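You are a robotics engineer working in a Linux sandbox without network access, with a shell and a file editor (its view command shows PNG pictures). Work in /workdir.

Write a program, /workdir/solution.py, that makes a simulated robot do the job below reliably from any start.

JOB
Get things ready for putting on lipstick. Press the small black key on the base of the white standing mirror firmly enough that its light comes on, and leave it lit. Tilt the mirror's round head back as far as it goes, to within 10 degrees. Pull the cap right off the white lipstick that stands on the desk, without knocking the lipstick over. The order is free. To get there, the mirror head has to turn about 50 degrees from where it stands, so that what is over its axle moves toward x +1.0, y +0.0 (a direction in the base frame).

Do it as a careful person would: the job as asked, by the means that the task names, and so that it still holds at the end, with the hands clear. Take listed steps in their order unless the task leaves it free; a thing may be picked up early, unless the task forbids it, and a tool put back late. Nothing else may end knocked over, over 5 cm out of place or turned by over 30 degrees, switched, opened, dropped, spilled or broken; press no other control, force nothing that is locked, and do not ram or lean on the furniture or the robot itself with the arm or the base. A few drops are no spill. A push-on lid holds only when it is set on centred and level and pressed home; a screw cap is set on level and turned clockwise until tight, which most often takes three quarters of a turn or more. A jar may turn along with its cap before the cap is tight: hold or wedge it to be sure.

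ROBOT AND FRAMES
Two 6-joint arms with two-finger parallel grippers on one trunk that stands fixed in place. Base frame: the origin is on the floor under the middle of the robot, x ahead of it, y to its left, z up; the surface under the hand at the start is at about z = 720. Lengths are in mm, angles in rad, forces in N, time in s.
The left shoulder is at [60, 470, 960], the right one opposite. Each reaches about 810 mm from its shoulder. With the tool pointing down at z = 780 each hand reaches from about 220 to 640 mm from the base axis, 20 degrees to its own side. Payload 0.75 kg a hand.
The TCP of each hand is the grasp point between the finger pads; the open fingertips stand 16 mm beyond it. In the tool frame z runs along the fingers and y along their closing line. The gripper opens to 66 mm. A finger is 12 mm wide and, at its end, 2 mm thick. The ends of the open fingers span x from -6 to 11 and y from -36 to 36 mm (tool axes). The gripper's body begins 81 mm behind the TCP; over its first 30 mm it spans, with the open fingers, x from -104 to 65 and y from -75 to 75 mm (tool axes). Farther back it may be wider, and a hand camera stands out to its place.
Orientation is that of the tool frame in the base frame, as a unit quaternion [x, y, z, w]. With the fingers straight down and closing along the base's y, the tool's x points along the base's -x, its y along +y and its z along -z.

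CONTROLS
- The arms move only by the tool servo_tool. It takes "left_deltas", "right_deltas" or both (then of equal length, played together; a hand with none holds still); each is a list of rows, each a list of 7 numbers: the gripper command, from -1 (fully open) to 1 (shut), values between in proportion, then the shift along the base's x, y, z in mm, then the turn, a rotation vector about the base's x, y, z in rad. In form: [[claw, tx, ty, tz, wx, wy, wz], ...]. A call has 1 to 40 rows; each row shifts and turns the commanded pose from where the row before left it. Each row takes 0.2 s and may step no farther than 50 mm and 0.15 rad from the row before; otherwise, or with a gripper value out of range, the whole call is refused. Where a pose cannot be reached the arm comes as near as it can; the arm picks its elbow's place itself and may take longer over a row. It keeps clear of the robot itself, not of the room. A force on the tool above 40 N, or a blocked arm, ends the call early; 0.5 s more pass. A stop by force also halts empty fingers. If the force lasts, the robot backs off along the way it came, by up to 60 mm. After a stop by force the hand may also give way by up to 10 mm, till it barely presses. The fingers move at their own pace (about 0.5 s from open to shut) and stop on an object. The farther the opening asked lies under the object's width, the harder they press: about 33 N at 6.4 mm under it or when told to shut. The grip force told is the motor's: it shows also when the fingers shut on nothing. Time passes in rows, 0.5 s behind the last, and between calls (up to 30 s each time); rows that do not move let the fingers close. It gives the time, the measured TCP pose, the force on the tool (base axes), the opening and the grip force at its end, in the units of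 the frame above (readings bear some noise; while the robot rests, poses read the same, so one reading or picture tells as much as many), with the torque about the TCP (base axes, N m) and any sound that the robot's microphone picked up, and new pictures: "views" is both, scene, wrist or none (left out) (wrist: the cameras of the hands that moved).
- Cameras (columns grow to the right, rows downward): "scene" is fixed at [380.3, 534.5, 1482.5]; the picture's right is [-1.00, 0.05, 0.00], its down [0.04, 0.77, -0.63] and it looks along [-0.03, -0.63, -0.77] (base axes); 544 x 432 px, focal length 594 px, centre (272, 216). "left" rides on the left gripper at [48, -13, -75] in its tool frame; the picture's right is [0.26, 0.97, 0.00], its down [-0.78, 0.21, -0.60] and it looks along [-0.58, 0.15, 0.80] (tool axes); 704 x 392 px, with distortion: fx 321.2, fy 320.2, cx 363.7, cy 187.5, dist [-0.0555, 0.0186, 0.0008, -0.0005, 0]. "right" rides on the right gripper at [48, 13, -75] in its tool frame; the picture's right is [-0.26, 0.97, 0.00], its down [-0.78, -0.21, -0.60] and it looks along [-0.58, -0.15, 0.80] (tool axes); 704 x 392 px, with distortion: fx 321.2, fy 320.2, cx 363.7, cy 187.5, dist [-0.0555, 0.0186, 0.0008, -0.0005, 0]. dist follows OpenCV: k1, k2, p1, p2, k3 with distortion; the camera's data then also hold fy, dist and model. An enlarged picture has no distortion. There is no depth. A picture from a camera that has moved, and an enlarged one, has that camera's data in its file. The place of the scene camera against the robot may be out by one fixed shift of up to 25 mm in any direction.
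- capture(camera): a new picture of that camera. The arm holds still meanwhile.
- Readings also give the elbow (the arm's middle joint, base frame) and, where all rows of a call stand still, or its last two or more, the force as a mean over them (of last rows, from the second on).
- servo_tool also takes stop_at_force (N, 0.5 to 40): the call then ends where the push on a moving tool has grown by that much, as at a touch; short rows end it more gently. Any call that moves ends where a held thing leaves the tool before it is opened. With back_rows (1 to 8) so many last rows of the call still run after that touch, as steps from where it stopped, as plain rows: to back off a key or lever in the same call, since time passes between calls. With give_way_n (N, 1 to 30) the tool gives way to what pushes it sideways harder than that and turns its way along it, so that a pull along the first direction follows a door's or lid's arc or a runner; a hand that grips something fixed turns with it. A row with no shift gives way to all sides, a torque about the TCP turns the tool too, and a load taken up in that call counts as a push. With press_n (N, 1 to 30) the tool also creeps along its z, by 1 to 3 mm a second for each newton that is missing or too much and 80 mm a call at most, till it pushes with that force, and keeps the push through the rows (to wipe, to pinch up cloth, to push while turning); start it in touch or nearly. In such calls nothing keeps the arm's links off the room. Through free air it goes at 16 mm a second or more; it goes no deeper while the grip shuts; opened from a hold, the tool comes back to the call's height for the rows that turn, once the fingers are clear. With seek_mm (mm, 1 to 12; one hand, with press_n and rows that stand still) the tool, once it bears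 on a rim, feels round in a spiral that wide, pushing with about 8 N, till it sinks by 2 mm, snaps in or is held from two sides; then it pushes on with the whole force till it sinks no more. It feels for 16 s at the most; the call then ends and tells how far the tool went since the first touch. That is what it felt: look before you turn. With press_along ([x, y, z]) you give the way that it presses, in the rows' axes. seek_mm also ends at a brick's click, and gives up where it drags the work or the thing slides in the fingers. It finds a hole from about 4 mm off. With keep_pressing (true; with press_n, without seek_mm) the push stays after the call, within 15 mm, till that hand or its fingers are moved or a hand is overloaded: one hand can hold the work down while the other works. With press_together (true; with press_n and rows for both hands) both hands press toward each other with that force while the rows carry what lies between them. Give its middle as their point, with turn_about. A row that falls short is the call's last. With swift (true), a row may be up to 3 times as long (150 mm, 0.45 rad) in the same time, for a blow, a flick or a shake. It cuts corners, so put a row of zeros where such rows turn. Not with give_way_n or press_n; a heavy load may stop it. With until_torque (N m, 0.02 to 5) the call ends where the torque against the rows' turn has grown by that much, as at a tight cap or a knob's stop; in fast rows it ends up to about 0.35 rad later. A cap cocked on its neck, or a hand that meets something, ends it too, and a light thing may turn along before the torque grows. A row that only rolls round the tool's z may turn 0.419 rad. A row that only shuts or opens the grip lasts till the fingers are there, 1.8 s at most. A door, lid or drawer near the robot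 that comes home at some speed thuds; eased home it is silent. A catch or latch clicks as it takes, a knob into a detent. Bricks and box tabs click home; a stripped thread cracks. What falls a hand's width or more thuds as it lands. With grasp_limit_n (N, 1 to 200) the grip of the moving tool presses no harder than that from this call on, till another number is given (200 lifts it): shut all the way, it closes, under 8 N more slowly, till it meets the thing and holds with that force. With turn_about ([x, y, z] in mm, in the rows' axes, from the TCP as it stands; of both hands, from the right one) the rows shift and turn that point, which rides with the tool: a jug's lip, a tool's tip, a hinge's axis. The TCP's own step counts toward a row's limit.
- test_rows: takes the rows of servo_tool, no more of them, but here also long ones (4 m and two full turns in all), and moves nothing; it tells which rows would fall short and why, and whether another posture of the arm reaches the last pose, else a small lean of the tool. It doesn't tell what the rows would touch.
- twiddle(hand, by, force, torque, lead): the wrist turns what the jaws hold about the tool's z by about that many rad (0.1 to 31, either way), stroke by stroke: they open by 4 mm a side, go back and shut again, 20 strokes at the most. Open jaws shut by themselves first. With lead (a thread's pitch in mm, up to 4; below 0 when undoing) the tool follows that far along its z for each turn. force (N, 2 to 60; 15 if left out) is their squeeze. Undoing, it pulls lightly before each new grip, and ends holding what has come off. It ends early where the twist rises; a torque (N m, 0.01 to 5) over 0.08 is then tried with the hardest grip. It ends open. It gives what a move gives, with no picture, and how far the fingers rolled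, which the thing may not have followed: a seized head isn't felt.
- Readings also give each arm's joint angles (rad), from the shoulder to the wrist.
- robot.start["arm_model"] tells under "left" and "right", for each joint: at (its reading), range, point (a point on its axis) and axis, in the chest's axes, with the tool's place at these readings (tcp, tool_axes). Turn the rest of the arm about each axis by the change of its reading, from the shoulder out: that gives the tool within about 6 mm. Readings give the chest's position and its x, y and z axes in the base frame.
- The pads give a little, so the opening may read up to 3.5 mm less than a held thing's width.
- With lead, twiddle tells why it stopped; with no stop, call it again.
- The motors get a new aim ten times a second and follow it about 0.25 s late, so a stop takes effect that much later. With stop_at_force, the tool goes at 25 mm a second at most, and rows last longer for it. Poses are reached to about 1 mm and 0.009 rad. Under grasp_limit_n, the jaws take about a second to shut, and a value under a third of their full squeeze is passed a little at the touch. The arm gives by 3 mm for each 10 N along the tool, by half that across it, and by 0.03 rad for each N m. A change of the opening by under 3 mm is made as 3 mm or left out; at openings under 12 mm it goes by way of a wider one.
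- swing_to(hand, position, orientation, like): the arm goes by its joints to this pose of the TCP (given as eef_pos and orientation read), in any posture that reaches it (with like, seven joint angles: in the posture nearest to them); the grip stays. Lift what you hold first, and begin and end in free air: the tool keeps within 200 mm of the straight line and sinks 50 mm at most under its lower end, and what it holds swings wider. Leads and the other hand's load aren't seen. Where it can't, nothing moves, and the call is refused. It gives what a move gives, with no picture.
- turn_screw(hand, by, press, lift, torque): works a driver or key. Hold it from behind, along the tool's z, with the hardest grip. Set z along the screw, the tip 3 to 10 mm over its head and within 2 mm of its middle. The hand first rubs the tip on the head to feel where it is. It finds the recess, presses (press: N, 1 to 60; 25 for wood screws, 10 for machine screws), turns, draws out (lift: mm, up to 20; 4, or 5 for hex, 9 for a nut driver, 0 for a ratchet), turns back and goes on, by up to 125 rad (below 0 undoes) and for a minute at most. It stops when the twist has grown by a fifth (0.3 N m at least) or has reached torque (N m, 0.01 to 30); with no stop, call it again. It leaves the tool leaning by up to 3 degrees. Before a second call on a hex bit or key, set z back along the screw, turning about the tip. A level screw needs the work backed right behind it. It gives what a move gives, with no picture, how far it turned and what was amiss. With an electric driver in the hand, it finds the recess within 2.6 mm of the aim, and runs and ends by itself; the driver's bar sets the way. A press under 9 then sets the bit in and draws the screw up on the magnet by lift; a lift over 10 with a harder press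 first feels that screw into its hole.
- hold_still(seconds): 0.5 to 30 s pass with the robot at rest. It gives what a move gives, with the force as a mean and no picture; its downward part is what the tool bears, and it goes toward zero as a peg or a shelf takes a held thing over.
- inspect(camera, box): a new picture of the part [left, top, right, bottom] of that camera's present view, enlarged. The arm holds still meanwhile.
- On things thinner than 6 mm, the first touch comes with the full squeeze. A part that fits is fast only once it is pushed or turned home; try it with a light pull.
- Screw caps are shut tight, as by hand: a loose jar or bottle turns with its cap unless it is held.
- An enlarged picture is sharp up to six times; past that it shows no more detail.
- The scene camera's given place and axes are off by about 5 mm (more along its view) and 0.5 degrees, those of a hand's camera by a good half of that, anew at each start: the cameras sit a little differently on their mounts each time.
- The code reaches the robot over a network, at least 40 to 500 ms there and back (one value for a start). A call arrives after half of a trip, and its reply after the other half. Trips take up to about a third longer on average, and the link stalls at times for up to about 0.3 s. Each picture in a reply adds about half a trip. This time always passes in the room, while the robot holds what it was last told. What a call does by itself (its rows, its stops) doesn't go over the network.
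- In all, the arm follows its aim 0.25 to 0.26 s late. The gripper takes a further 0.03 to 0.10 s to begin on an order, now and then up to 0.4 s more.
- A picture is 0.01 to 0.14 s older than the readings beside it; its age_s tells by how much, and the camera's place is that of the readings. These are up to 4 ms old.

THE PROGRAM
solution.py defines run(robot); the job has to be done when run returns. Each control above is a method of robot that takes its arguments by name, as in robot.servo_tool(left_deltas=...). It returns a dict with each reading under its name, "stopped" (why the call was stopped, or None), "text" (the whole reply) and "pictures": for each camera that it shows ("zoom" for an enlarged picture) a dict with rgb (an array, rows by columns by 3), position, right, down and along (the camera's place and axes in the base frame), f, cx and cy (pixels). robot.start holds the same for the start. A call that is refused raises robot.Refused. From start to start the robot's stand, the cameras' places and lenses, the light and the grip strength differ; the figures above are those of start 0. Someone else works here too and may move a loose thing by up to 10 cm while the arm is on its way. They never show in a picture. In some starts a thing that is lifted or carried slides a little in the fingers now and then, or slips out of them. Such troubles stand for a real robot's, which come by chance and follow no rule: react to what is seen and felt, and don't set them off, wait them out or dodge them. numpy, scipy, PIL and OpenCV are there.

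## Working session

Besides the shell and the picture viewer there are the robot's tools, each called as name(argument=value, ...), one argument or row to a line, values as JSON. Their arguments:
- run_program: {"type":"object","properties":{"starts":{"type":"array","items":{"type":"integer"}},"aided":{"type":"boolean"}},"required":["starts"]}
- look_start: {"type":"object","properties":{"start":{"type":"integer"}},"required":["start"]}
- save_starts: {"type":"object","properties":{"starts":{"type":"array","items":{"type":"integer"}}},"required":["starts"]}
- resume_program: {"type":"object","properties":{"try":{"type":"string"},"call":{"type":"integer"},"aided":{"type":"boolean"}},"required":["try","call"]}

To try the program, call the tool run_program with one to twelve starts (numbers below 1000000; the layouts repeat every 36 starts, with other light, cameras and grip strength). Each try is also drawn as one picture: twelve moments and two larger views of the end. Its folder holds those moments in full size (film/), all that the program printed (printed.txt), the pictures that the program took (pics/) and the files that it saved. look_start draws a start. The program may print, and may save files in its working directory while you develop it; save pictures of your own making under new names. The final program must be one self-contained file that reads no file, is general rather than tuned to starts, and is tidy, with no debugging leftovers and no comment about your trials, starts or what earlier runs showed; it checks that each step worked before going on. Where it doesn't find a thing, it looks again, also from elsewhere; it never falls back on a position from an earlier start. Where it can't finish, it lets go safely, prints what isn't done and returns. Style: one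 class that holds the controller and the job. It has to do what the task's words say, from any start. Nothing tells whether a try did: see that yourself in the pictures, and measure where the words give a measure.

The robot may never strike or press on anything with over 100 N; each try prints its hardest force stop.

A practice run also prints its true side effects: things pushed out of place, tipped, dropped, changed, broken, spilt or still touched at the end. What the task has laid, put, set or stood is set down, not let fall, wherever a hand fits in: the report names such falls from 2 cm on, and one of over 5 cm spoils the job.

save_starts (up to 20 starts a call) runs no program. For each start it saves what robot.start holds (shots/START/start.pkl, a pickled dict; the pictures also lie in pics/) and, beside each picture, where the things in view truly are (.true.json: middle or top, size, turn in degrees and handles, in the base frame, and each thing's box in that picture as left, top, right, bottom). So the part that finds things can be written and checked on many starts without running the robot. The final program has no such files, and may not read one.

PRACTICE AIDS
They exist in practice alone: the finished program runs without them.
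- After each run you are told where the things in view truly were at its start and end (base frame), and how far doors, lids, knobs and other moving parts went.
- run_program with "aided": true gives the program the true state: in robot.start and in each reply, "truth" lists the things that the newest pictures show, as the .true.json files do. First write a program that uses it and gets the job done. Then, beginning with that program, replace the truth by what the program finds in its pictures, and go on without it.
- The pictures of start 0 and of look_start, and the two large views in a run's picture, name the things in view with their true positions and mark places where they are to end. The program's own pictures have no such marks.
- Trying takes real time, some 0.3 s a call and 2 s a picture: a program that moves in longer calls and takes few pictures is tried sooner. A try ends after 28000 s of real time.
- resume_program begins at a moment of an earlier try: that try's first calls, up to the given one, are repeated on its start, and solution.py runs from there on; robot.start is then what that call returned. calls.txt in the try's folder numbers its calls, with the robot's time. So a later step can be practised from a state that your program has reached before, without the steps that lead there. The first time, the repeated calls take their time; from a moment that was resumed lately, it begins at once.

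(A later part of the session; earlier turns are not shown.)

run_program(
  starts=[0,3,4,5,7,8],
  aided=true,
)

```text
start 0: the program ran to its end; ended at 262 s after 180 calls; force stops 0; side effects: none; picture: runs/013_start0/film.png
truly, at the start (base frame, mm): mirror light key middle [438.0, 180.0, 738.0], slid to -0.0 (shut 0.0, open 2.0); mirror head middle [481.0, 180.0, 930.0], turned to 10.0 degrees (shut -10.0, open 60.0); white-cased pink lipstick middle [470.0, -60.0, 735.0], turned 0.0 degrees; white-cased pink lipstick cap middle [470.0, -60.0, 771.0], turned 0.0 degrees; lighted mirror middle [480.0, 180.0, 831.0], turned -90.0 degrees; lipstick stand middle [575.0, 20.0, 739.0], turned 0.0 degrees; foundation pump middle [675.0, 28.0, 826.0], slid to -0.0 (shut 0.0, open 5.0); white basket middle [600.0, -160.0, 748.0], turned 3.0 degrees; foundation bottle middle [675.0, 30.0, 767.0], turned 0.0 degrees; lid middle [550.0, 430.0, 847.0], turned 80.0 degrees
truly, at the end (base frame, mm): mirror light key middle [436.0, 182.0, 738.0], slid to -0.0 (shut 0.0, open 2.0); mirror head middle [479.0, 182.0, 929.0], turned to 59.0 degrees (shut -10.0, open 60.0); white-cased pink lipstick middle [468.0, -58.0, 735.0], turned 4.0 degrees; lighted mirror middle [478.0, 182.0, 831.0], turned -91.0 degrees; lid middle [550.0, 430.0, 847.0], turned 80.0 degrees; white-cased pink lipstick sleeve middle [468.0, -58.0, 767.0], turned to -0.0 degrees (shut 0.0, open 540.0); white-cased pink lipstick bullet middle [468.0, -58.0, 764.0], slid to -0.0 (shut -1.0, open 23.0); white-cased pink lipstick cap middle [415.0, -23.0, 742.0], turned 4.0 degrees; micellar water bottle middle [550.0, 430.0, 786.0], turned 80.0 degrees
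truly, parts that move: mirror light key slides from 0 (shut) to 2 (open) mm: -0 at the start, -0 to 1 on the way, -0 at the end; mirror head turns from -10 (shut) to 60 (open) degrees: 10 at the start, 10 to 59 on the way, 59 at the end; foundation pump slides from 0 (shut) to 5 (open) mm: -0 at the start, -0 to -0 on the way, -0 at the end; white-cased pink lipstick sleeve turns from 0 (shut) to 540 (open) degrees: -0 at the start, -0 to -0 on the way, -0 at the end; white-cased pink lipstick bullet slides from -1 (shut) to 23 (open) mm: -0 at the start, -0 to -0 on the way, -0 at the end; face drawer slides from 0 (shut) to 320 (open) mm: 0 at the start, 0 to 0 on the way, 0 at the end
light the light didn't come on

start 3: the program ran to its end; ended at 215 s after 134 calls; force stops 0; side effects: none; picture: runs/013_start3/film.png
truly, at the start (base frame, mm): mirror light key middle [388.0, 130.0, 738.0], slid to -0.0 (shut 0.0, open 2.0); mirror head middle [431.0, 130.0, 930.0], turned to 10.0 degrees (shut -10.0, open 60.0); white-cased pink lipstick middle [420.0, -110.0, 735.0], turned 0.0 degrees; white-cased pink lipstick cap middle [420.0, -110.0, 771.0], turned 0.0 degrees; lipstick stand middle [525.0, -30.0, 739.0], turned 0.0 degrees; foundation pump middle [625.0, -22.0, 826.0], slid to -0.0 (shut 0.0, open 5.0); lighted mirror middle [430.0, 130.0, 831.0], turned -90.0 degrees; white basket middle [550.0, -210.0, 748.0], turned 3.0 degrees; foundation bottle middle [625.0, -20.0, 767.0], turned 0.0 degrees; lid middle [500.0, 380.0, 847.0], turned 80.0 degrees
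truly, at the end (base frame, mm): mirror light key middle [387.0, 132.0, 738.0], slid to -0.0 (shut 0.0, open 2.0); mirror head middle [430.0, 131.0, 929.0], turned to 59.7 degrees (shut -10.0, open 60.0); white-cased pink lipstick middle [422.0, -110.0, 735.0], turned 1.0 degrees; lighted mirror middle [429.0, 131.0, 831.0], turned -91.0 degrees; white-cased pink lipstick sleeve middle [422.0, -110.0, 767.0], turned to 5.3 degrees (shut 0.0, open 540.0); white-cased pink lipstick bullet middle [422.0, -110.0, 764.0], slid to 0.2 (shut -1.0, open 23.0); white-cased pink lipstick cap middle [367.0, -73.0, 742.0], turned -3.0 degrees; micellar water bottle middle [500.0, 380.0, 786.0], turned 80.0 degrees; foundation brush middle [600.0, 361.0, 804.0], turned -9.0 degrees; white basket middle [550.0, -210.0, 748.0], turned 3.0 degrees
truly, parts that move: mirror light key slides from 0 (shut) to 2 (open) mm: -0 at the start, -0 to 1 on the way, -0 at the end; mirror head turns from -10 (shut) to 60 (open) degrees: 10 at the start, 10 to 59.7 on the way, 59.7 at the end; foundation pump slides from 0 (shut) to 5 (open) mm: -0 at the start, -0 to -0 on the way, -0 at the end; white-cased pink lipstick sleeve turns from 0 (shut) to 540 (open) degrees: 5.3 at the start, 5.3 to 5.3 on the way, 5.3 at the end; white-cased pink lipstick bullet slides from -1 (shut) to 23 (open) mm: 0.2 at the start, 0.2 to 0.2 on the way, 0.2 at the end

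start 4: the program ran to its end; ended at 200 s after 134 calls; force stops 0; side effects: none; picture: runs/013_start4/film.png
truly, at the start (base frame, mm): mirror light key middle [438.0, 180.0, 738.0], slid to -0.0 (shut 0.0, open 2.0); mirror head middle [481.0, 180.0, 930.0], turned to 10.0 degrees (shut -10.0, open 60.0); white-cased pink lipstick middle [470.0, -60.0, 735.0], turned 0.0 degrees; white-cased pink lipstick cap middle [470.0, -60.0, 771.0], turned 0.0 degrees; lid middle [550.0, 430.0, 847.0], turned 80.0 degrees; lighted mirror middle [480.0, 180.0, 831.0], turned -90.0 degrees; micellar water bottle middle [550.0, 430.0, 786.0], turned 80.0 degrees; foundation brush middle [650.0, 411.0, 804.0], turned -9.0 degrees; blending brush middle [632.0, 459.0, 804.0], turned -130.0 degrees; lipstick stand middle [575.0, 20.0, 739.0], turned 0.0 degrees; white basket middle [600.0, -160.0, 748.0], turned 3.0 degrees; foundation pump middle [675.0, 28.0, 826.0], slid to -0.0 (shut 0.0, open 5.0); eyeshadow brush middle [683.0, 450.0, 804.0], turned 110.0 degrees; powder brush middle [610.0, 320.0, 736.0], turned 4.0 degrees; tumbler middle [655.0, 440.0, 766.0], turned 0.0 degrees; dip dish middle [560.0, 540.0, 735.0], turned 0.0 degrees
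truly, at the end (base frame, mm): mirror light key middle [437.0, 182.0, 738.0], slid to -0.0 (shut 0.0, open 2.0); mirror head middle [480.0, 181.0, 929.0], turned to 56.9 degrees (shut -10.0, open 60.0); white-cased pink lipstick middle [472.0, -60.0, 735.0], turned 1.0 degrees; lighted mirror middle [479.0, 181.0, 831.0], turned -92.0 degrees; white-cased pink lipstick sleeve middle [472.0, -60.0, 767.0], turned to -0.0 degrees (shut 0.0, open 540.0); lid middle [550.0, 430.0, 847.0], turned 80.0 degrees; white-cased pink lipstick bullet middle [472.0, -60.0, 764.0], slid to -0.0 (shut -1.0, open 23.0); white-cased pink lipstick cap middle [418.0, -23.0, 742.0], turned 2.0 degrees; micellar water bottle middle [550.0, 430.0, 786.0], turned 80.0 degrees
truly, parts that move: mirror light key slides from 0 (shut) to 2 (open) mm: -0 at the start, -0 to 1 on the way, -0 at the end; mirror head turns from -10 (shut) to 60 (open) degrees: 10 at the start, 10 to 56.9 on the way, 56.9 at the end; foundation pump slides from 0 (shut) to 5 (open) mm: -0 at the start, -0 to -0 on the way, -0 at the end; white-cased pink lipstick sleeve turns from 0 (shut) to 540 (open) degrees: -0 at the start, -0 to -0 on the way, -0 at the end; white-cased pink lipstick bullet slides from -1 (shut) to 23 (open) mm: -0 at the start, -0 to -0 on the way, -0 at the end

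start 5: the program ran to its end; ended at 339 s after 205 calls; force stops 0; side effects: none; picture: runs/013_start5/film.png
truly, at the start (base frame, mm): mirror light key middle [388.0, 180.0, 738.0], slid to -0.0 (shut 0.0, open 2.0); mirror head middle [431.0, 180.0, 930.0], turned to 10.0 degrees (shut -10.0, open 60.0); white-cased pink lipstick middle [420.0, -60.0, 735.0], turned 0.0 degrees; white-cased pink lipstick cap middle [420.0, -60.0, 771.0], turned 0.0 degrees; foundation pump middle [625.0, 28.0, 826.0], slid to -0.0 (shut 0.0, open 5.0); lipstick stand middle [525.0, 20.0, 739.0], turned 0.0 degrees; lighted mirror middle [430.0, 180.0, 831.0], turned -90.0 degrees; white basket middle [550.0, -160.0, 748.0], turned 3.0 degrees; foundation bottle middle [625.0, 30.0, 767.0], turned 0.0 degrees
truly, at the end (base frame, mm): mirror light key middle [386.0, 183.0, 738.0], slid to -0.0 (shut 0.0, open 2.0); mirror head middle [429.0, 181.0, 929.0], turned to 59.5 degrees (shut -10.0, open 60.0); white-cased pink lipstick middle [421.0, -52.0, 735.0], turned 2.0 degrees; lighted mirror middle [428.0, 182.0, 831.0], turned -92.0 degrees; lid middle [500.0, 430.0, 847.0], turned 80.0 degrees; white-cased pink lipstick sleeve middle [421.0, -52.0, 767.0], turned to -0.0 degrees (shut 0.0, open 540.0); white-cased pink lipstick bullet middle [421.0, -52.0, 764.0], slid to -0.0 (shut -1.0, open 23.0); white-cased pink lipstick cap middle [369.0, -17.0, 742.0], turned 13.0 degrees; micellar water bottle middle [500.0, 430.0, 786.0], turned 80.0 degrees; white basket middle [550.0, -160.0, 748.0], turned 3.0 degrees
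truly, parts that move: mirror light key slides from 0 (shut) to 2 (open) mm: -0 at the start, -0 to 1.1 on the way, -0 at the end; mirror head turns from -10 (shut) to 60 (open) degrees: 10 at the start, 10 to 59.5 on the way, 59.5 at the end; foundation pump slides from 0 (shut) to 5 (open) mm: -0 at the start, -0 to -0 on the way, -0 at the end; white-cased pink lipstick sleeve turns from 0 (shut) to 540 (open) degrees: -0 at the start, -0 to 0.4 on the way, -0 at the end; white-cased pink lipstick bullet slides from -1 (shut) to 23 (open) mm: -0 at the start, -0 to -0 on the way, -0 at the end; face drawer slides from 0 (shut) to 320 (open) mm: 0 at the start, 0 to 0 on the way, 0 at the end; eye drawer slides from 0 (shut) to 320 (open) mm: 0 at the start, 0 to 0 on the way, 0 at the end
cap a grip slipped while the cap was pulled

start 7: the program ran to its end; ended at 252 s after 132 calls; force stops 0; side effects: none; picture: runs/013_start7/film.png
truly, at the start (base frame, mm): mirror light key middle [388.0, 130.0, 738.0], slid to -0.0 (shut 0.0, open 2.0); mirror head middle [431.0, 130.0, 930.0], turned to 10.0 degrees (shut -10.0, open 60.0); white-cased pink lipstick middle [420.0, -110.0, 735.0], turned 0.0 degrees; lid middle [500.0, 380.0, 847.0], turned 80.0 degrees; white-cased pink lipstick cap middle [420.0, -110.0, 771.0], turned 0.0 degrees; lighted mirror middle [430.0, 130.0, 831.0], turned -90.0 degrees; micellar water bottle middle [500.0, 380.0, 786.0], turned 80.0 degrees; foundation brush middle [600.0, 361.0, 804.0], turned -9.0 degrees; blending brush middle [582.0, 409.0, 804.0], turned -130.0 degrees; powder brush middle [560.0, 270.0, 736.0], turned 4.0 degrees; eyeshadow brush middle [633.0, 400.0, 804.0], turned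 110.0 degrees; lipstick stand middle [525.0, -30.0, 739.0], turned 0.0 degrees; foundation pump middle [625.0, -22.0, 826.0], slid to -0.0 (shut 0.0, open 5.0); tumbler middle [605.0, 390.0, 766.0], turned 0.0 degrees
truly, at the end (base frame, mm): mirror light key middle [384.0, 131.0, 738.0], slid to -0.0 (shut 0.0, open 2.0); mirror head middle [427.0, 131.0, 929.0], turned to 56.4 degrees (shut -10.0, open 60.0); white-cased pink lipstick middle [419.0, -107.0, 735.0], turned 1.0 degrees; lid middle [500.0, 380.0, 847.0], turned 80.0 degrees; lighted mirror middle [426.0, 131.0, 831.0], turned -90.0 degrees; white-cased pink lipstick sleeve middle [419.0, -107.0, 767.0], turned to 0.0 degrees (shut 0.0, open 540.0); white-cased pink lipstick bullet middle [419.0, -107.0, 764.0], slid to 0.0 (shut -1.0, open 23.0); white-cased pink lipstick cap middle [370.0, -68.0, 742.0], turned 1.0 degrees; micellar water bottle middle [500.0, 380.0, 786.0], turned 80.0 degrees; white basket middle [550.0, -210.0, 748.0], turned 3.0 degrees; foundation brush middle [600.0, 361.0, 804.0], turned -9.0 degrees
truly, parts that move: mirror light key slides from 0 (shut) to 2 (open) mm: -0 at the start, -0 to 1.1 on the way, -0 at the end; mirror head turns from -10 (shut) to 60 (open) degrees: 10 at the start, 10 to 56.4 on the way, 56.4 at the end; foundation pump slides from 0 (shut) to 5 (open) mm: -0 at the start, -0 to -0 on the way, -0 at the end; white-cased pink lipstick sleeve turns from 0 (shut) to 540 (open) degrees: 0 at the start, 0 to 0 on the way, 0 at the end; white-cased pink lipstick bullet slides from -1 (shut) to 23 (open) mm: 0 at the start, 0 to 0 on the way, 0 at the end

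start 8: the program ran to its end; ended at 205 s after 149 calls; force stops 0; side effects: none; picture: runs/013_start8/film.png
truly, at the start (base frame, mm): mirror light key middle [438.0, 180.0, 738.0], slid to -0.0 (shut 0.0, open 2.0); mirror head middle [481.0, 180.0, 930.0], turned to 10.0 degrees (shut -10.0, open 60.0); white-cased pink lipstick middle [470.0, -60.0, 735.0], turned 0.0 degrees; white-cased pink lipstick cap middle [470.0, -60.0, 771.0], turned 0.0 degrees; lipstick stand middle [575.0, 20.0, 739.0], turned 0.0 degrees; white basket middle [600.0, -160.0, 748.0], turned 3.0 degrees; lighted mirror middle [480.0, 180.0, 831.0], turned -90.0 degrees; foundation pump middle [675.0, 28.0, 826.0], slid to -0.0 (shut 0.0, open 5.0); lid middle [550.0, 430.0, 847.0], turned 80.0 degrees; foundation bottle middle [675.0, 30.0, 767.0], turned 0.0 degrees
truly, at the end (base frame, mm): mirror light key middle [433.0, 182.0, 738.0], slid to -0.0 (shut 0.0, open 2.0); mirror head middle [475.0, 182.0, 929.0], turned to 57.6 degrees (shut -10.0, open 60.0); white-cased pink lipstick middle [473.0, -61.0, 735.0], turned 4.0 degrees; lighted mirror middle [475.0, 182.0, 831.0], turned -90.0 degrees; white-cased pink lipstick sleeve middle [473.0, -61.0, 767.0], turned to 0.3 degrees (shut 0.0, open 540.0); white-cased pink lipstick bullet middle [473.0, -61.0, 764.0], slid to 0.0 (shut -1.0, open 23.0); white-cased pink lipstick cap middle [417.0, -26.0, 742.0], turned 5.0 degrees; micellar water bottle middle [550.0, 430.0, 786.0], turned 80.0 degrees
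truly, parts that move: mirror light key slides from 0 (shut) to 2 (open) mm: -0 at the start, -0 to 0.9 on the way, -0 at the end; mirror head turns from -10 (shut) to 60 (open) degrees: 10 at the start, 10 to 57.6 on the way, 57.6 at the end; foundation pump slides from 0 (shut) to 5 (open) mm: -0 at the start, -0 to -0 on the way, -0 at the end; white-cased pink lipstick sleeve turns from 0 (shut) to 540 (open) degrees: 0.3 at the start, 0.3 to 0.3 on the way, 0.3 at the end; white-cased pink lipstick bullet slides from -1 (shut) to 23 (open) mm: 0 at the start, 0 to 0 on the way, 0 at the end; face drawer slides from 0 (shut) to 320 (open) mm: 0 at the start, 0 to 0 on the way, 0 at the end
```

```bash
cd /workdir; grep -h "glow\|click" runs/013_start0/log.txt | tr '\n' ';'; echo; for s in 3 4 5 7 8; do grep -h "glow\|click" runs/013_start$s/log.txt | tr '\n' ';'; echo; done; for s in 0 3 4 7 8; do echo s$s $(grep -h "push l [0-9]\|pop\|grip l 1" runs/013_start$s/log.txt | cut -c1-60| tr '\n' ';'); done; awk '/plan_grasps/{c++} c>=1' runs/013_start5/log.txt | grep -v "settle" | sed 's/| M.*L/L/' | cut -c1-100 | head -50
```

```text
 17.9 glow [131.5 197.3]; 35.9 REPLY None ['heard: click, click']; 45.9 glow [221.3 174.7]; 56.7 REPLY None ['heard: click, click']; 66.8 glow [129.7 194.5]; 79.0 REPLY None ['heard: click, click']; 90.4 glow [216.7 169.8]; 97.1 glow [238.3 188.3];
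 21.0 glow [128.7 196.7]; 32.9 REPLY None ['heard: click, click']; 41.8 glow [240.3 175.2];
 19.5 glow [148.3 223.3]; 31.4 REPLY None ['heard: click, click']; 42.1 glow [255.  205.8];
 23.3 glow [147.3 230.3]; 33.8 REPLY None ['heard: click, click']; 42.7 glow [254.7 219.5];
 23.8 glow [137.7 214.3]; 38.4 REPLY None ['heard: click, click']; 48.2 glow [254.3 198.5];
 19.1 glow [155.2 228. ]; 31.1 REPLY None ['heard: click, click']; 39.0 glow [255. 197.];
s0 164.7 grip l 17.6 32.6 [471. -56. 777.7];165.6 push l 2 [470.4 -56.4 777.6] [1.0, 0.5, -5.4];166.5 REPLY None ['heard: pop'];166.5 push l 4 [471.3 -56.7 781.4] [4.5, -7.7, -11.0];235.3 grip l 17.6 33.2 [484.4 245.6 962.9];
s3 115.4 grip l 17.5 28.8 [ 432.8 -102.5 777.7];116.5 push l 2 [ 432.7 -102.3 777.4] [9.2, -21.3, -6.9];117.6 REPLY None ['heard: pop'];117.6 push l 4 [ 435.2 -105.7 788.8] [-0.7, 0.5, -6.6];188.0 grip l 17.9 29.1 [445.8 201.4 963.4];
s4 106.9 grip l 17.3 24.3 [476. -50.7 776.7];107.7 push l 2 [475.6 -51.7 777.4] [8.1, -13.7, -7.5];108.5 push l 4 [475.5 -51.7 777.3] [11.0, -21.1, -13.7];109.3 REPLY None ['heard: pop'];109.3 push l 6 [475.1 -51. 778. ] [2.4, -5.6, -0.7];175.1 grip l 18.0 23.9 [490.9 250.1 962.7];
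s7 140.6 grip l 17.2 33.0 [ 421.2 -107.5 774.2];141.8 push l 2 [ 421. -107.4 773.9] [2.5, -2.9, -5.2];143.1 REPLY None ['heard: pop'];143.1 push l 4 [ 422.2 -107.8 776.7] [4.4, -8.7, -11.0];218.7 grip l 17.8 33.3 [438.3 195.1 961.3];
s8 108.0 grip l 17.6 33.2 [471.3 -62.4 776.5];108.8 push l 2 [471.2 -62.3 777.3] [7.6, -14.5, -6.5];109.8 push l 4 [471.3 -62.2 777.6] [-0.5, 2.2, -7.5];110.7 REPLY None ['heard: pop'];110.7 push l 6 [473.2 -64.2 785.3] [5.7, -11.0, -11.6];177.2 grip l 17.8 33.3 [488.8 240. 963.3];
 68.7 plan_grasps [ 75  35 -35  42]
 80.1 v15 r stic 0.81 L [439.4 -45.2   0.1] d 717.4
 86.0 v16 r stic 0.86 L [439.4 -45.2   0.1] d 717.4
 89.8 v17 r stic 0.88 L [439.4 -45.2   0.1] d 717.3
 93.5 grip r 17.1 32.8 [436.7 -42.8 721.5]
 99.4 v18 l stic 0.87 L [437.5 -43.6  -0.1] d 717.2
103.5 v19 l stic 0.86 L [437.9 -43.8  -0.1] d 717.2
110.9 v20 l stic 0.92 L [438.3 -43.9  -0.2] d 717.3
115.5 grip l 17.5 33.2 [438.7 -45.1 776.2]
116.5 push l 2 [439.3 -44.8 776.3] [-3.3, 4.1, -5.3]
117.4 REPLY None ['heard: pop']
117.4 push l 4 [440.1 -46.1 779.5] [7.9, -12.8, -11.0]
122.3 REPLY stopped in row 1 (left hand): the held thing left the tool; the commanded pose is now th
122.3 CLEAR
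152.0 v21 r stic 0.77 mirr 0.00 L [438.2 -42.8   0.1] d 717.4
156.1 v22 r stic 0.76 mirr 0.88 L [439.6 -41.9   0.5] d 717.6
159.7 v23 r stic 0.78 mirr 0.00 L [439.4 -41.5   0.5] d 717.6
168.0 v24 l stic 0.81 mirr 0.00 L [439.2 -43.    0.6] d 717.9
170.9 v25 l stic 0.83 mirr 0.00 L [439.8 -43.1   0.6] d 717.7
170.9 plan_grasps [ 65  35 -35  36]
181.3 v26 r stic 0.70 L [439.7 -43.    0.6] d 717.7
185.2 v27 r stic 0.72 L [439.7 -43.    0.6] d 717.6
192.9 v28 r stic 0.81 L [439.7 -43.    0.6] d 717.6
201.9 grip r 16.7 33.0 [439.2 -39.  725.7]
208.2 v29 l stic 0.92 L [440.5 -40.9   1. ] d 717.5
214.2 v30 l stic 0.88 L [440.7 -40.9   1. ] d 717.6
221.8 v31 l stic 0.79 L [441.1 -41.1   0.9] d 717.6
228.5 grip l 17.5 32.5 [442.7 -43.8 777.8]
229.4 push l 2 [443.4 -42.9 777.2] [5.8, -11.7, -12.0]
230.4 push l 4 [444.  -43.9 780.1] [5.8, -6.7, -11.2]
231.4 push l 6 [444.5 -43.9 784.4] [1.0, -3.1, -10.9]
272.7 v32 r stic 0.76 cap 0.90 L [438.4 -39.2   1.1] d 717.7
279.8 v33 l mirr 0.77 L [439.4 -39.2   1.4] d 717.8
283.4 v34 l mirr 0.68 L [439.3 -39.1   1.4] d 718.0
283.4 plan_tilt ('left', (1, 56, 35))
290.5 v35 l mirr 0.70 L [439.4 -39.7   1.4] d 717.3
295.2 v36 l mirr 0.77 L [439.3 -39.8   1.4] d 717.1
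303.9 grip l 17.9 32.9 [452.1 256.6 960.2]
323.2 v37 l mirr 0.66 mirr 0.66 L [439.3 -39.8   1.4] d 717.1
328.3 v38 l mirr 0.83 L [439.3 -39.7   1.3] d 717.2
331.4 v39 l mirr 0.69 L [439.3 -39.7   1.3] d 717.1
334.8 v40 l mirr 0.84 L [439.3 -39.7   1.3] d 717.1
334.8 CLEAR
```

```bash
cd /workdir && cat mk.sh && wc -l src/*.py && cat src/a_head.py src/b_kin.py src/c_move.py
```

```text
#!/bin/bash
# build solution.py: parts + optional dev files
cd /workdir; cat src/a_head.py src/b_kin.py src/c_move.py src/d_vis.py src/e_plan.py src/f_job.py "$@" > solution.py; python -c "import ast;ast.parse(open('solution.py').read())"
  167 src/a_head.py
   60 src/b_kin.py
   67 src/c_move.py
  294 src/d_vis.py
   91 src/e_plan.py
  309 src/f_job.py
  988 total
"""Lights the standing mirror, uncaps the lipstick and tilts the mirror's head back.

The joint readings have unknown zero offsets, so one Kalman filter estimates them together with the
places of the things, by matching the things' outlines to edges in the hand cameras' pictures.
Lengths are in mm, angles in rad unless a name or comment says degrees.
"""
import cv2
import numpy as np
from scipy.spatial.distance import cdist
from scipy.spatial.transform import Rotation

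AHEAD, LEFT, UP = np.eye(3)
HANDS = ("left", "right")

# The arm and its gripper.
JOINTS = [0, 1, 3, 4, 5, 6]                      # the readings that belong to moving joints
BENT = np.array([0, 0, np.pi / 2, 0, 0, 0])      # reference posture of the kinematic model
STIFFNESS = np.array([43, 265, 227, 10, 37, 10]) * 1e3   # N mm per rad
PLAY = np.array([2.5, 17, 9, 4, 7, 7]) * 1e-3    # how far a joint's aim must lead before friction lets it move
FULL_OPEN, NARROW = 66.0, 32.0
SHELF_X, SHELF_Z = 200.0, 835.0                  # the front and top of the robot's own stand
TIP = np.array([7.0, 0.0, 17.0])                 # the fingertips' corner on the camera's side
FINGER_EDGES = [((12.8, 14.8, -10.0), (7.1, 4.0, 17.0)),   # y counts outward from the pad
                ((7.1, 0.0, 17.0), (-2.05, 0.0, 17.1)),
                ((-2.05, 0.0, 17.1), (-8.75, 1.85, -1.4))]
FINGER_HULLS = [[(7.1, 0, 17), (7.1, 4, 17), (-2, 0, 17), (26, 0, -48), (26, 22, -48), (-26, 0, -48)],
                [(x, y, z) for x, z in ((19, -27), (0, -27), (-26, -55), (24, -66)) for y in (0, 27)]]

# The things, from their foot on the desk; the mirror's x points to its back, its y along the axle.
DESK_Z = 720.0
KEY = np.array([-42.0, 0.0, 18.0])
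AXLE = np.array([0.0, 0.0, 210.0])
KEY_R, BASE_R, BASE_H, HEAD_R, GLASS_R, HEAD_HALF = 8.6, 66.2, 16.0, 90.2, 69.7, 8.3
POST_Y, BAR_Z, TUBE_R = 105.1, 31.5, 9.2
FULL_TILT = np.radians(60)
STICK_R, BAND_Z, BODY_H, CAP_H, SLEEVE_R, SLEEVE_H = 9.0, 23.3, 29.0, 44.0, 7.0, 36.0
HOLD, PULL = (5.0, 1.0), (57.0, 3.0)             # grasps: height of the fingertips' corner, and how far past the axis
TUBES = ("stick", "cap")
BRIGHTER, WARMER = np.eye(3)[:2]                 # how a picture's tones change outward across an edge

# The filter's state, with the spread of each entry before anything is seen. An arm's entries are its joint zeros,
# shoulder shift, tool shift, tool turn and camera shift. The left waist and shoulder define the frame.
JOINT_SPREAD, HAND_SPREAD = [.012, .012, .07, .03, .02], [1] * 3 + [.006] * 3 + [3] * 3
SPREAD = {"left": [1e-4] + JOINT_SPREAD + [.01] * 3 + HAND_SPREAD,
          "right": [.035] + JOINT_SPREAD + [20, 4, 3] + HAND_SPREAD,
          "desk": [6],
          "mirror": [150, 150, .2, .15],             # x, y, yaw, tilt of the head
          "stick": [150, 150, .2, .004, .004],       # x, y, height, lean about x and y
          "cap": [150, 150, .2, .004, .004]}
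NUDGE = {"mirror": [8, 8, .05, .05], "stick": [3, 3, 0, 0, 0], "cap": [3, 3, 0, 0, 0]}


def unit(v):
    return v / np.maximum(np.linalg.norm(v, axis=-1, keepdims=True), 1e-12)


def dot(a, b):
    return np.sum(a * b, axis=-1)


def apply(matrix, v):
    return np.einsum("...ij,...j->...i", matrix, v)


def transposed(matrix):
    return np.swapaxes(matrix, -1, -2)


def turn(vector):
    """Rotation matrices of rotation vectors."""
    vector = np.asarray(vector, float)
    return Rotation.from_rotvec(vector.reshape(-1, 3)).as_matrix().reshape(vector.shape + (3,))


def turn_between(start, end):
    """Rotation vectors, in base axes, that lead from one orientation to another."""
    step = end @ transposed(start)
    return Rotation.from_matrix(step.reshape(-1, 3, 3)).as_rotvec().reshape(step.shape[:-1])


def angle_about(axis, a, b):
    return np.arctan2(dot(np.cross(a, b), axis), dot(a, b) - dot(a, axis) * dot(b, axis))


def heading(azimuth):
    a = np.radians(azimuth)
    return np.stack([np.cos(a), np.sin(a), 0 * a], -1)


def pointing(azimuth, pitch):
    """Tool axes with the fingers heading to azimuth, pitch below level (degrees), the camera underneath."""
    azimuth, pitch = np.broadcast_arrays(azimuth, np.radians(pitch))
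    z = heading(azimuth) * np.cos(pitch)[..., None] - UP * np.sin(pitch)[..., None]
    y = heading(azimuth + 90)
    return np.stack([np.cross(y, z), y, z], -1)


def spokes(axis, count):
    a = np.arange(count)[:, None] * 2 * np.pi / count
    return np.cos(a) * np.cross(LEFT, axis) + np.sin(a) * LEFT


def circle(centre, axis, radius, count):
    """Points and tangents of a circle whose axis is square to y."""
    out = spokes(axis, count)
    return centre + radius * out, np.cross(axis, out)


def disc_outline(centre, axis, radius, half, edge, eye, count):
    """Silhouette of a thick disc with rounded edges."""
    out = spokes(axis, count)
    sight = eye - centre - radius * out
    rise = np.arctan(-dot(sight, out) / (dot(sight, axis) + 1e-9))[:, None]
    points = (radius - edge + edge * np.cos(rise)) * out + (np.sign(rise) * (half - edge) + edge * np.sin(rise)) * axis
    return centre + points, np.cross(axis, out)


def rod_outline(start, end, radius, eye, count):
    """The two silhouette lines of a round rod."""
    start, end = np.asarray(start, float), np.asarray(end, float)
    along = unit(end - start)
    sight = eye - start - dot(eye - start, along) * along
    near = min(radius / np.linalg.norm(sight), 1.0)
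    front, side = near * unit(sight), np.sqrt(1 - near ** 2) * np.cross(along, unit(sight))
    line = np.linspace(start, end, count)
    points = np.vstack([line + radius * (front + side), line + radius * (front - side)])
    return points, np.repeat([along, -along], count, axis=0)


def cylinder_distance(points, centre, axis, radius, half):
    along = dot(points - centre, axis)
    out = np.sqrt(np.maximum(dot(points - centre, points - centre) - along ** 2, 0)) - radius
    along = np.abs(along) - half
    return np.hypot(np.maximum(out, 0), np.maximum(along, 0)) + np.minimum(np.maximum(out, along), 0)


def other(hand):
    return HANDS[1 - HANDS.index(hand)]


def sample(image, uv):
    """Bilinear values of an image at any array of pixel places."""
    flat = uv.reshape(-1, uv.shape[-2], 2).astype(np.float32)
    values = cv2.remap(image, flat[..., 0], flat[..., 1], cv2.INTER_LINEAR, borderMode=cv2.BORDER_REPLICATE)
    return values.reshape(uv.shape[:-1] + image.shape[2:])


class LipstickJob:
    """The controller of both arms and the job's three steps. A step that can't go on raises RuntimeError."""

    def __init__(self, robot):
        self.robot = robot
        self.reply = robot.start
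        self.random = np.random.default_rng(0)
        self.arms = {hand: self.read_arm(hand) for hand in HANDS}
        self.opening = dict.fromkeys(HANDS, FULL_OPEN)
        self.slack, self.load = ({hand: np.zeros(6) for hand in HANDS} for _ in range(2))
        self.push = dict.fromkeys(HANDS, 0.0)
        ends = np.cumsum([len(spread) for spread in SPREAD.values()])
        self.slot = {name: np.arange(end - len(SPREAD[name]), end) for name, end in zip(SPREAD, ends)}
        self.state = np.zeros(ends[-1])
        self.state[self.slot["desk"]] = DESK_Z
        self.state[self.slot["mirror"][3]] = FULL_TILT - np.radians(50)
        self.cov = np.diag(np.concatenate(list(SPREAD.values())) ** 2)
        self.known = set()
        self.sounds = ""

    # ---------------------------------------------------------------- kinematics

    def read_arm(self, hand):
        """The arm's model, brought to the reference posture, and its camera's nominal mount."""
        start = self.robot.start
        model, chest = start["arm_model"][hand], np.array(start["chest position"])
        arm = {"at": np.array(model["at"])[JOINTS], "range": np.array(model["range"])[JOINTS],
               "points": np.array(model["point"])[JOINTS] + chest, "axes": unit(np.array(model["axis"])[JOINTS]),
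               "tcp": np.array(model["tcp"]) + chest,
               "frame": Rotation.from_matrix(np.array(model["tool_axes"]).T).as_matrix()}
        picture = start["pictures"][hand]
        lens = Rotation.from_matrix(np.c_[picture["right"], picture["down"], picture["along"]]).as_matrix()
        arm["eye"], arm["lens"] = arm["frame"].T @ (picture["position"] - arm["tcp"]), arm["frame"].T @ lens
        arm["tcp"], arm["frame"], arm["points"], arm["axes"] = self.chain(arm, BENT)
        arm["at"] = BENT
        return arm

    @staticmethod
    def chain(arm, q):
        """TCP, tool axes, joint points and joint axes of the nominal arm at joint angles q."""
        steps = turn((q - arm["at"])[..., None] * arm["axes"])
        frame, shift = np.broadcast_to(np.eye(3), q.shape[:-1] + (3, 3)), np.zeros(q.shape[:-1] + (3,))
        points, axes = [], []
        for j, (point, axis) in enumerate(zip(arm["points"], arm["axes"])):
            points.append(frame @ point + shift)
            axes.append(frame @ axis)
            frame = frame @ steps[..., j, :, :]
            shift = points[-1] - frame @ point
        return frame @ arm["tcp"] + shift, frame @ arm["frame"], np.stack(points, -2), np.stack(axes, -2)

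    def joints(self, hand):
        return np.array(self.reply[hand + "_joint angles"])[JOINTS]

    def pose(self, hand, q=None, state=None):
        """Where the tool truly is at joint readings q, as far as the filter knows."""
        fault = (self.state if state is None else state)[self.slot[hand]]
        tcp, frame, _, _ = self.chain(self.arms[hand], (self.joints(hand) if q is None else q) + fault[:6])
        return tcp + fault[6:9] + frame @ fault[9:12], frame @ turn(fault[12:15])

    def solve(self, hand, tcp, frame):
        """Joint readings that truly put the tool at a pose, and by how many rad they keep off limits and singularities."""
        arm, fault = self.arms[hand], self.state[self.slot[hand]]
        axes, (_, shoulder, elbow, _, wrist, _) = arm["axes"], arm["points"]
        frame = frame @ turn(-fault[12:15])
        reach = tcp - fault[6:9] - frame @ (fault[9:12] + arm["frame"].T @ (arm["tcp"] - wrist)) - shoulder
        upper, fore = elbow - shoulder, wrist - elbow
        waist = angle_about(axes[0], wrist - shoulder, reach)
        cosine = (dot(reach, reach) - upper @ upper - fore @ fore) / (2 * np.linalg.norm(upper) * np.linalg.norm(fore))
        bend = np.arccos(np.clip(cosine, -1, 1)) - angle_about(axes[2], upper, fore)
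        swung, bent = turn(waist[..., None] * axes[0]), turn(bend[..., None] * axes[2])
        lift = angle_about(axes[1], upper + bent @ fore, apply(transposed(swung), reach))
        basis = np.c_[axes[3], axes[4], np.cross(axes[3], axes[4])]
        m = transposed(swung @ turn(lift[..., None] * axes[1]) @ bent @ basis) @ frame @ arm["frame"].T @ basis
        roll, spin = np.arctan2(m[..., 1, 0], -m[..., 2, 0]), np.arctan2(m[..., 0, 1], m[..., 0, 2])
        flex = np.arccos(np.clip(m[..., 0, 0], -1, 1))
        q = np.stack(np.broadcast_arrays(waist, lift, bend, roll, flex, spin * np.sign(axes[5] @ axes[3])), -1)
        q = q + BENT - fault[:6]
        room = np.minimum(q - arm["range"][:, 0], arm["range"][:, 1] - q).min(-1)
        return q, np.minimum(room, np.minimum(q[..., 4] - .15, q[..., 2] - .2))

    # ---------------------------------------------------------------- moving

    def sag(self, hand, q, push):
        """How far the joints' aims must lead for the fingertips to push upward with a force (N)."""
        tcp, frame, points, axes = self.chain(self.arms[hand], q)
        return push * np.cross(axes, tcp + frame @ TIP - points)[:, 2] / STIFFNESS

    def servo(self, hand, steps, **options):
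        """Plays steps of the tool, each split up as far as a row's limits ask."""
        parts = np.ceil(np.maximum(np.linalg.norm(steps[:, :3], axis=1) / 45, np.linalg.norm(steps[:, 3:], axis=1) / .14))
        parts = np.maximum(parts, 1).astype(int)
        steps = np.repeat(steps / parts[:, None], parts, axis=0)
        rows = np.c_[np.full(len(steps), 1 - 2 * self.opening[hand] / FULL_OPEN), steps].tolist()
        for first in range(0, len(rows), 40):
            self.reply = self.robot.servo_tool(**{hand + "_deltas": rows[first:first + 40]}, **options)
            self.sounds += "".join(line for line in self.reply["text"].splitlines() if line.startswith("heard"))
            if self.reply["stopped"]:
                return False
        return True

    def follow(self, hand, path, push=0.0):
        """Sends an arm through joint readings, making up for the joints' play, and ends with an upward push (N)."""
        q, slack = self.joints(hand), self.slack[hand]
        aims = [q + slack + self.load[hand]]
        forces = np.linspace(self.push[hand], push, len(path) + 1)[1:]
        for point, step, force in zip(path, np.diff([q, *path], axis=0), forces):
            slack, load = np.clip(slack + 12 * step, -PLAY, PLAY), self.sag(hand, point, force)
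            aims.append(point + slack + load)
        tcps, frames, _, _ = self.chain(self.arms[hand], np.array(aims))
        through = self.servo(hand, np.c_[np.diff(tcps, axis=0), turn_between(frames[:-1], frames[1:])])
        self.push[hand], self.load[hand] = push, load
        self.slack[hand] = np.clip(aims[-1] - load - self.joints(hand), -PLAY, PLAY)
        return through

    def miss(self, hand, q):
        """How far the fingertips are from where joint readings q would put them; a degree counts as a millimetre."""
        (tcp, wanted), (frame, axes) = self.pose(hand, np.array([self.joints(hand), q]))
        return max(np.linalg.norm(tcp - wanted + (frame - axes) @ TIP), np.degrees(np.linalg.norm(turn_between(frame, axes))))

    def settle(self, hand, q, tolerance=1.0):
        for _ in range(5):
            if self.miss(hand, q) < tolerance:
                break
            self.follow(hand, [q], self.push[hand])

    def slide(self, hand, tcp, frame, pace=8.0, push=0.0, tolerance=1.0):
        """Moves the tool along a straight line, by pace mm a row."""
        start, axes = self.pose(hand)
        swing = turn_between(axes, frame)
        count = int(max(np.linalg.norm(tcp - start), 250 * np.linalg.norm(swing), 1.5 * abs(push - self.push[hand])) / pace) + 1
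        shares = np.linspace(0, 1, count + 1)[1:, None]
        path, room = self.solve(hand, start + shares * (tcp - start), turn(shares * swing) @ axes)
        if room[-1] < -.1:
            raise RuntimeError(f"the {hand} hand can't reach {np.round(tcp)}")
        if self.follow(hand, path, push):
            self.settle(hand, path[-1], tolerance)

    def shift(self, hand, step, **options):
        tcp, frame = self.pose(hand)
        self.slide(hand, tcp + step, frame, **options)

    def grip(self, hand, opening, **options):
        """Sets the fingers and gives the opening that they reach."""
        self.opening[hand] = opening
        self.servo(hand, np.zeros((3, 6)), **options)
        return self.reply[hand + "_opening"]
```

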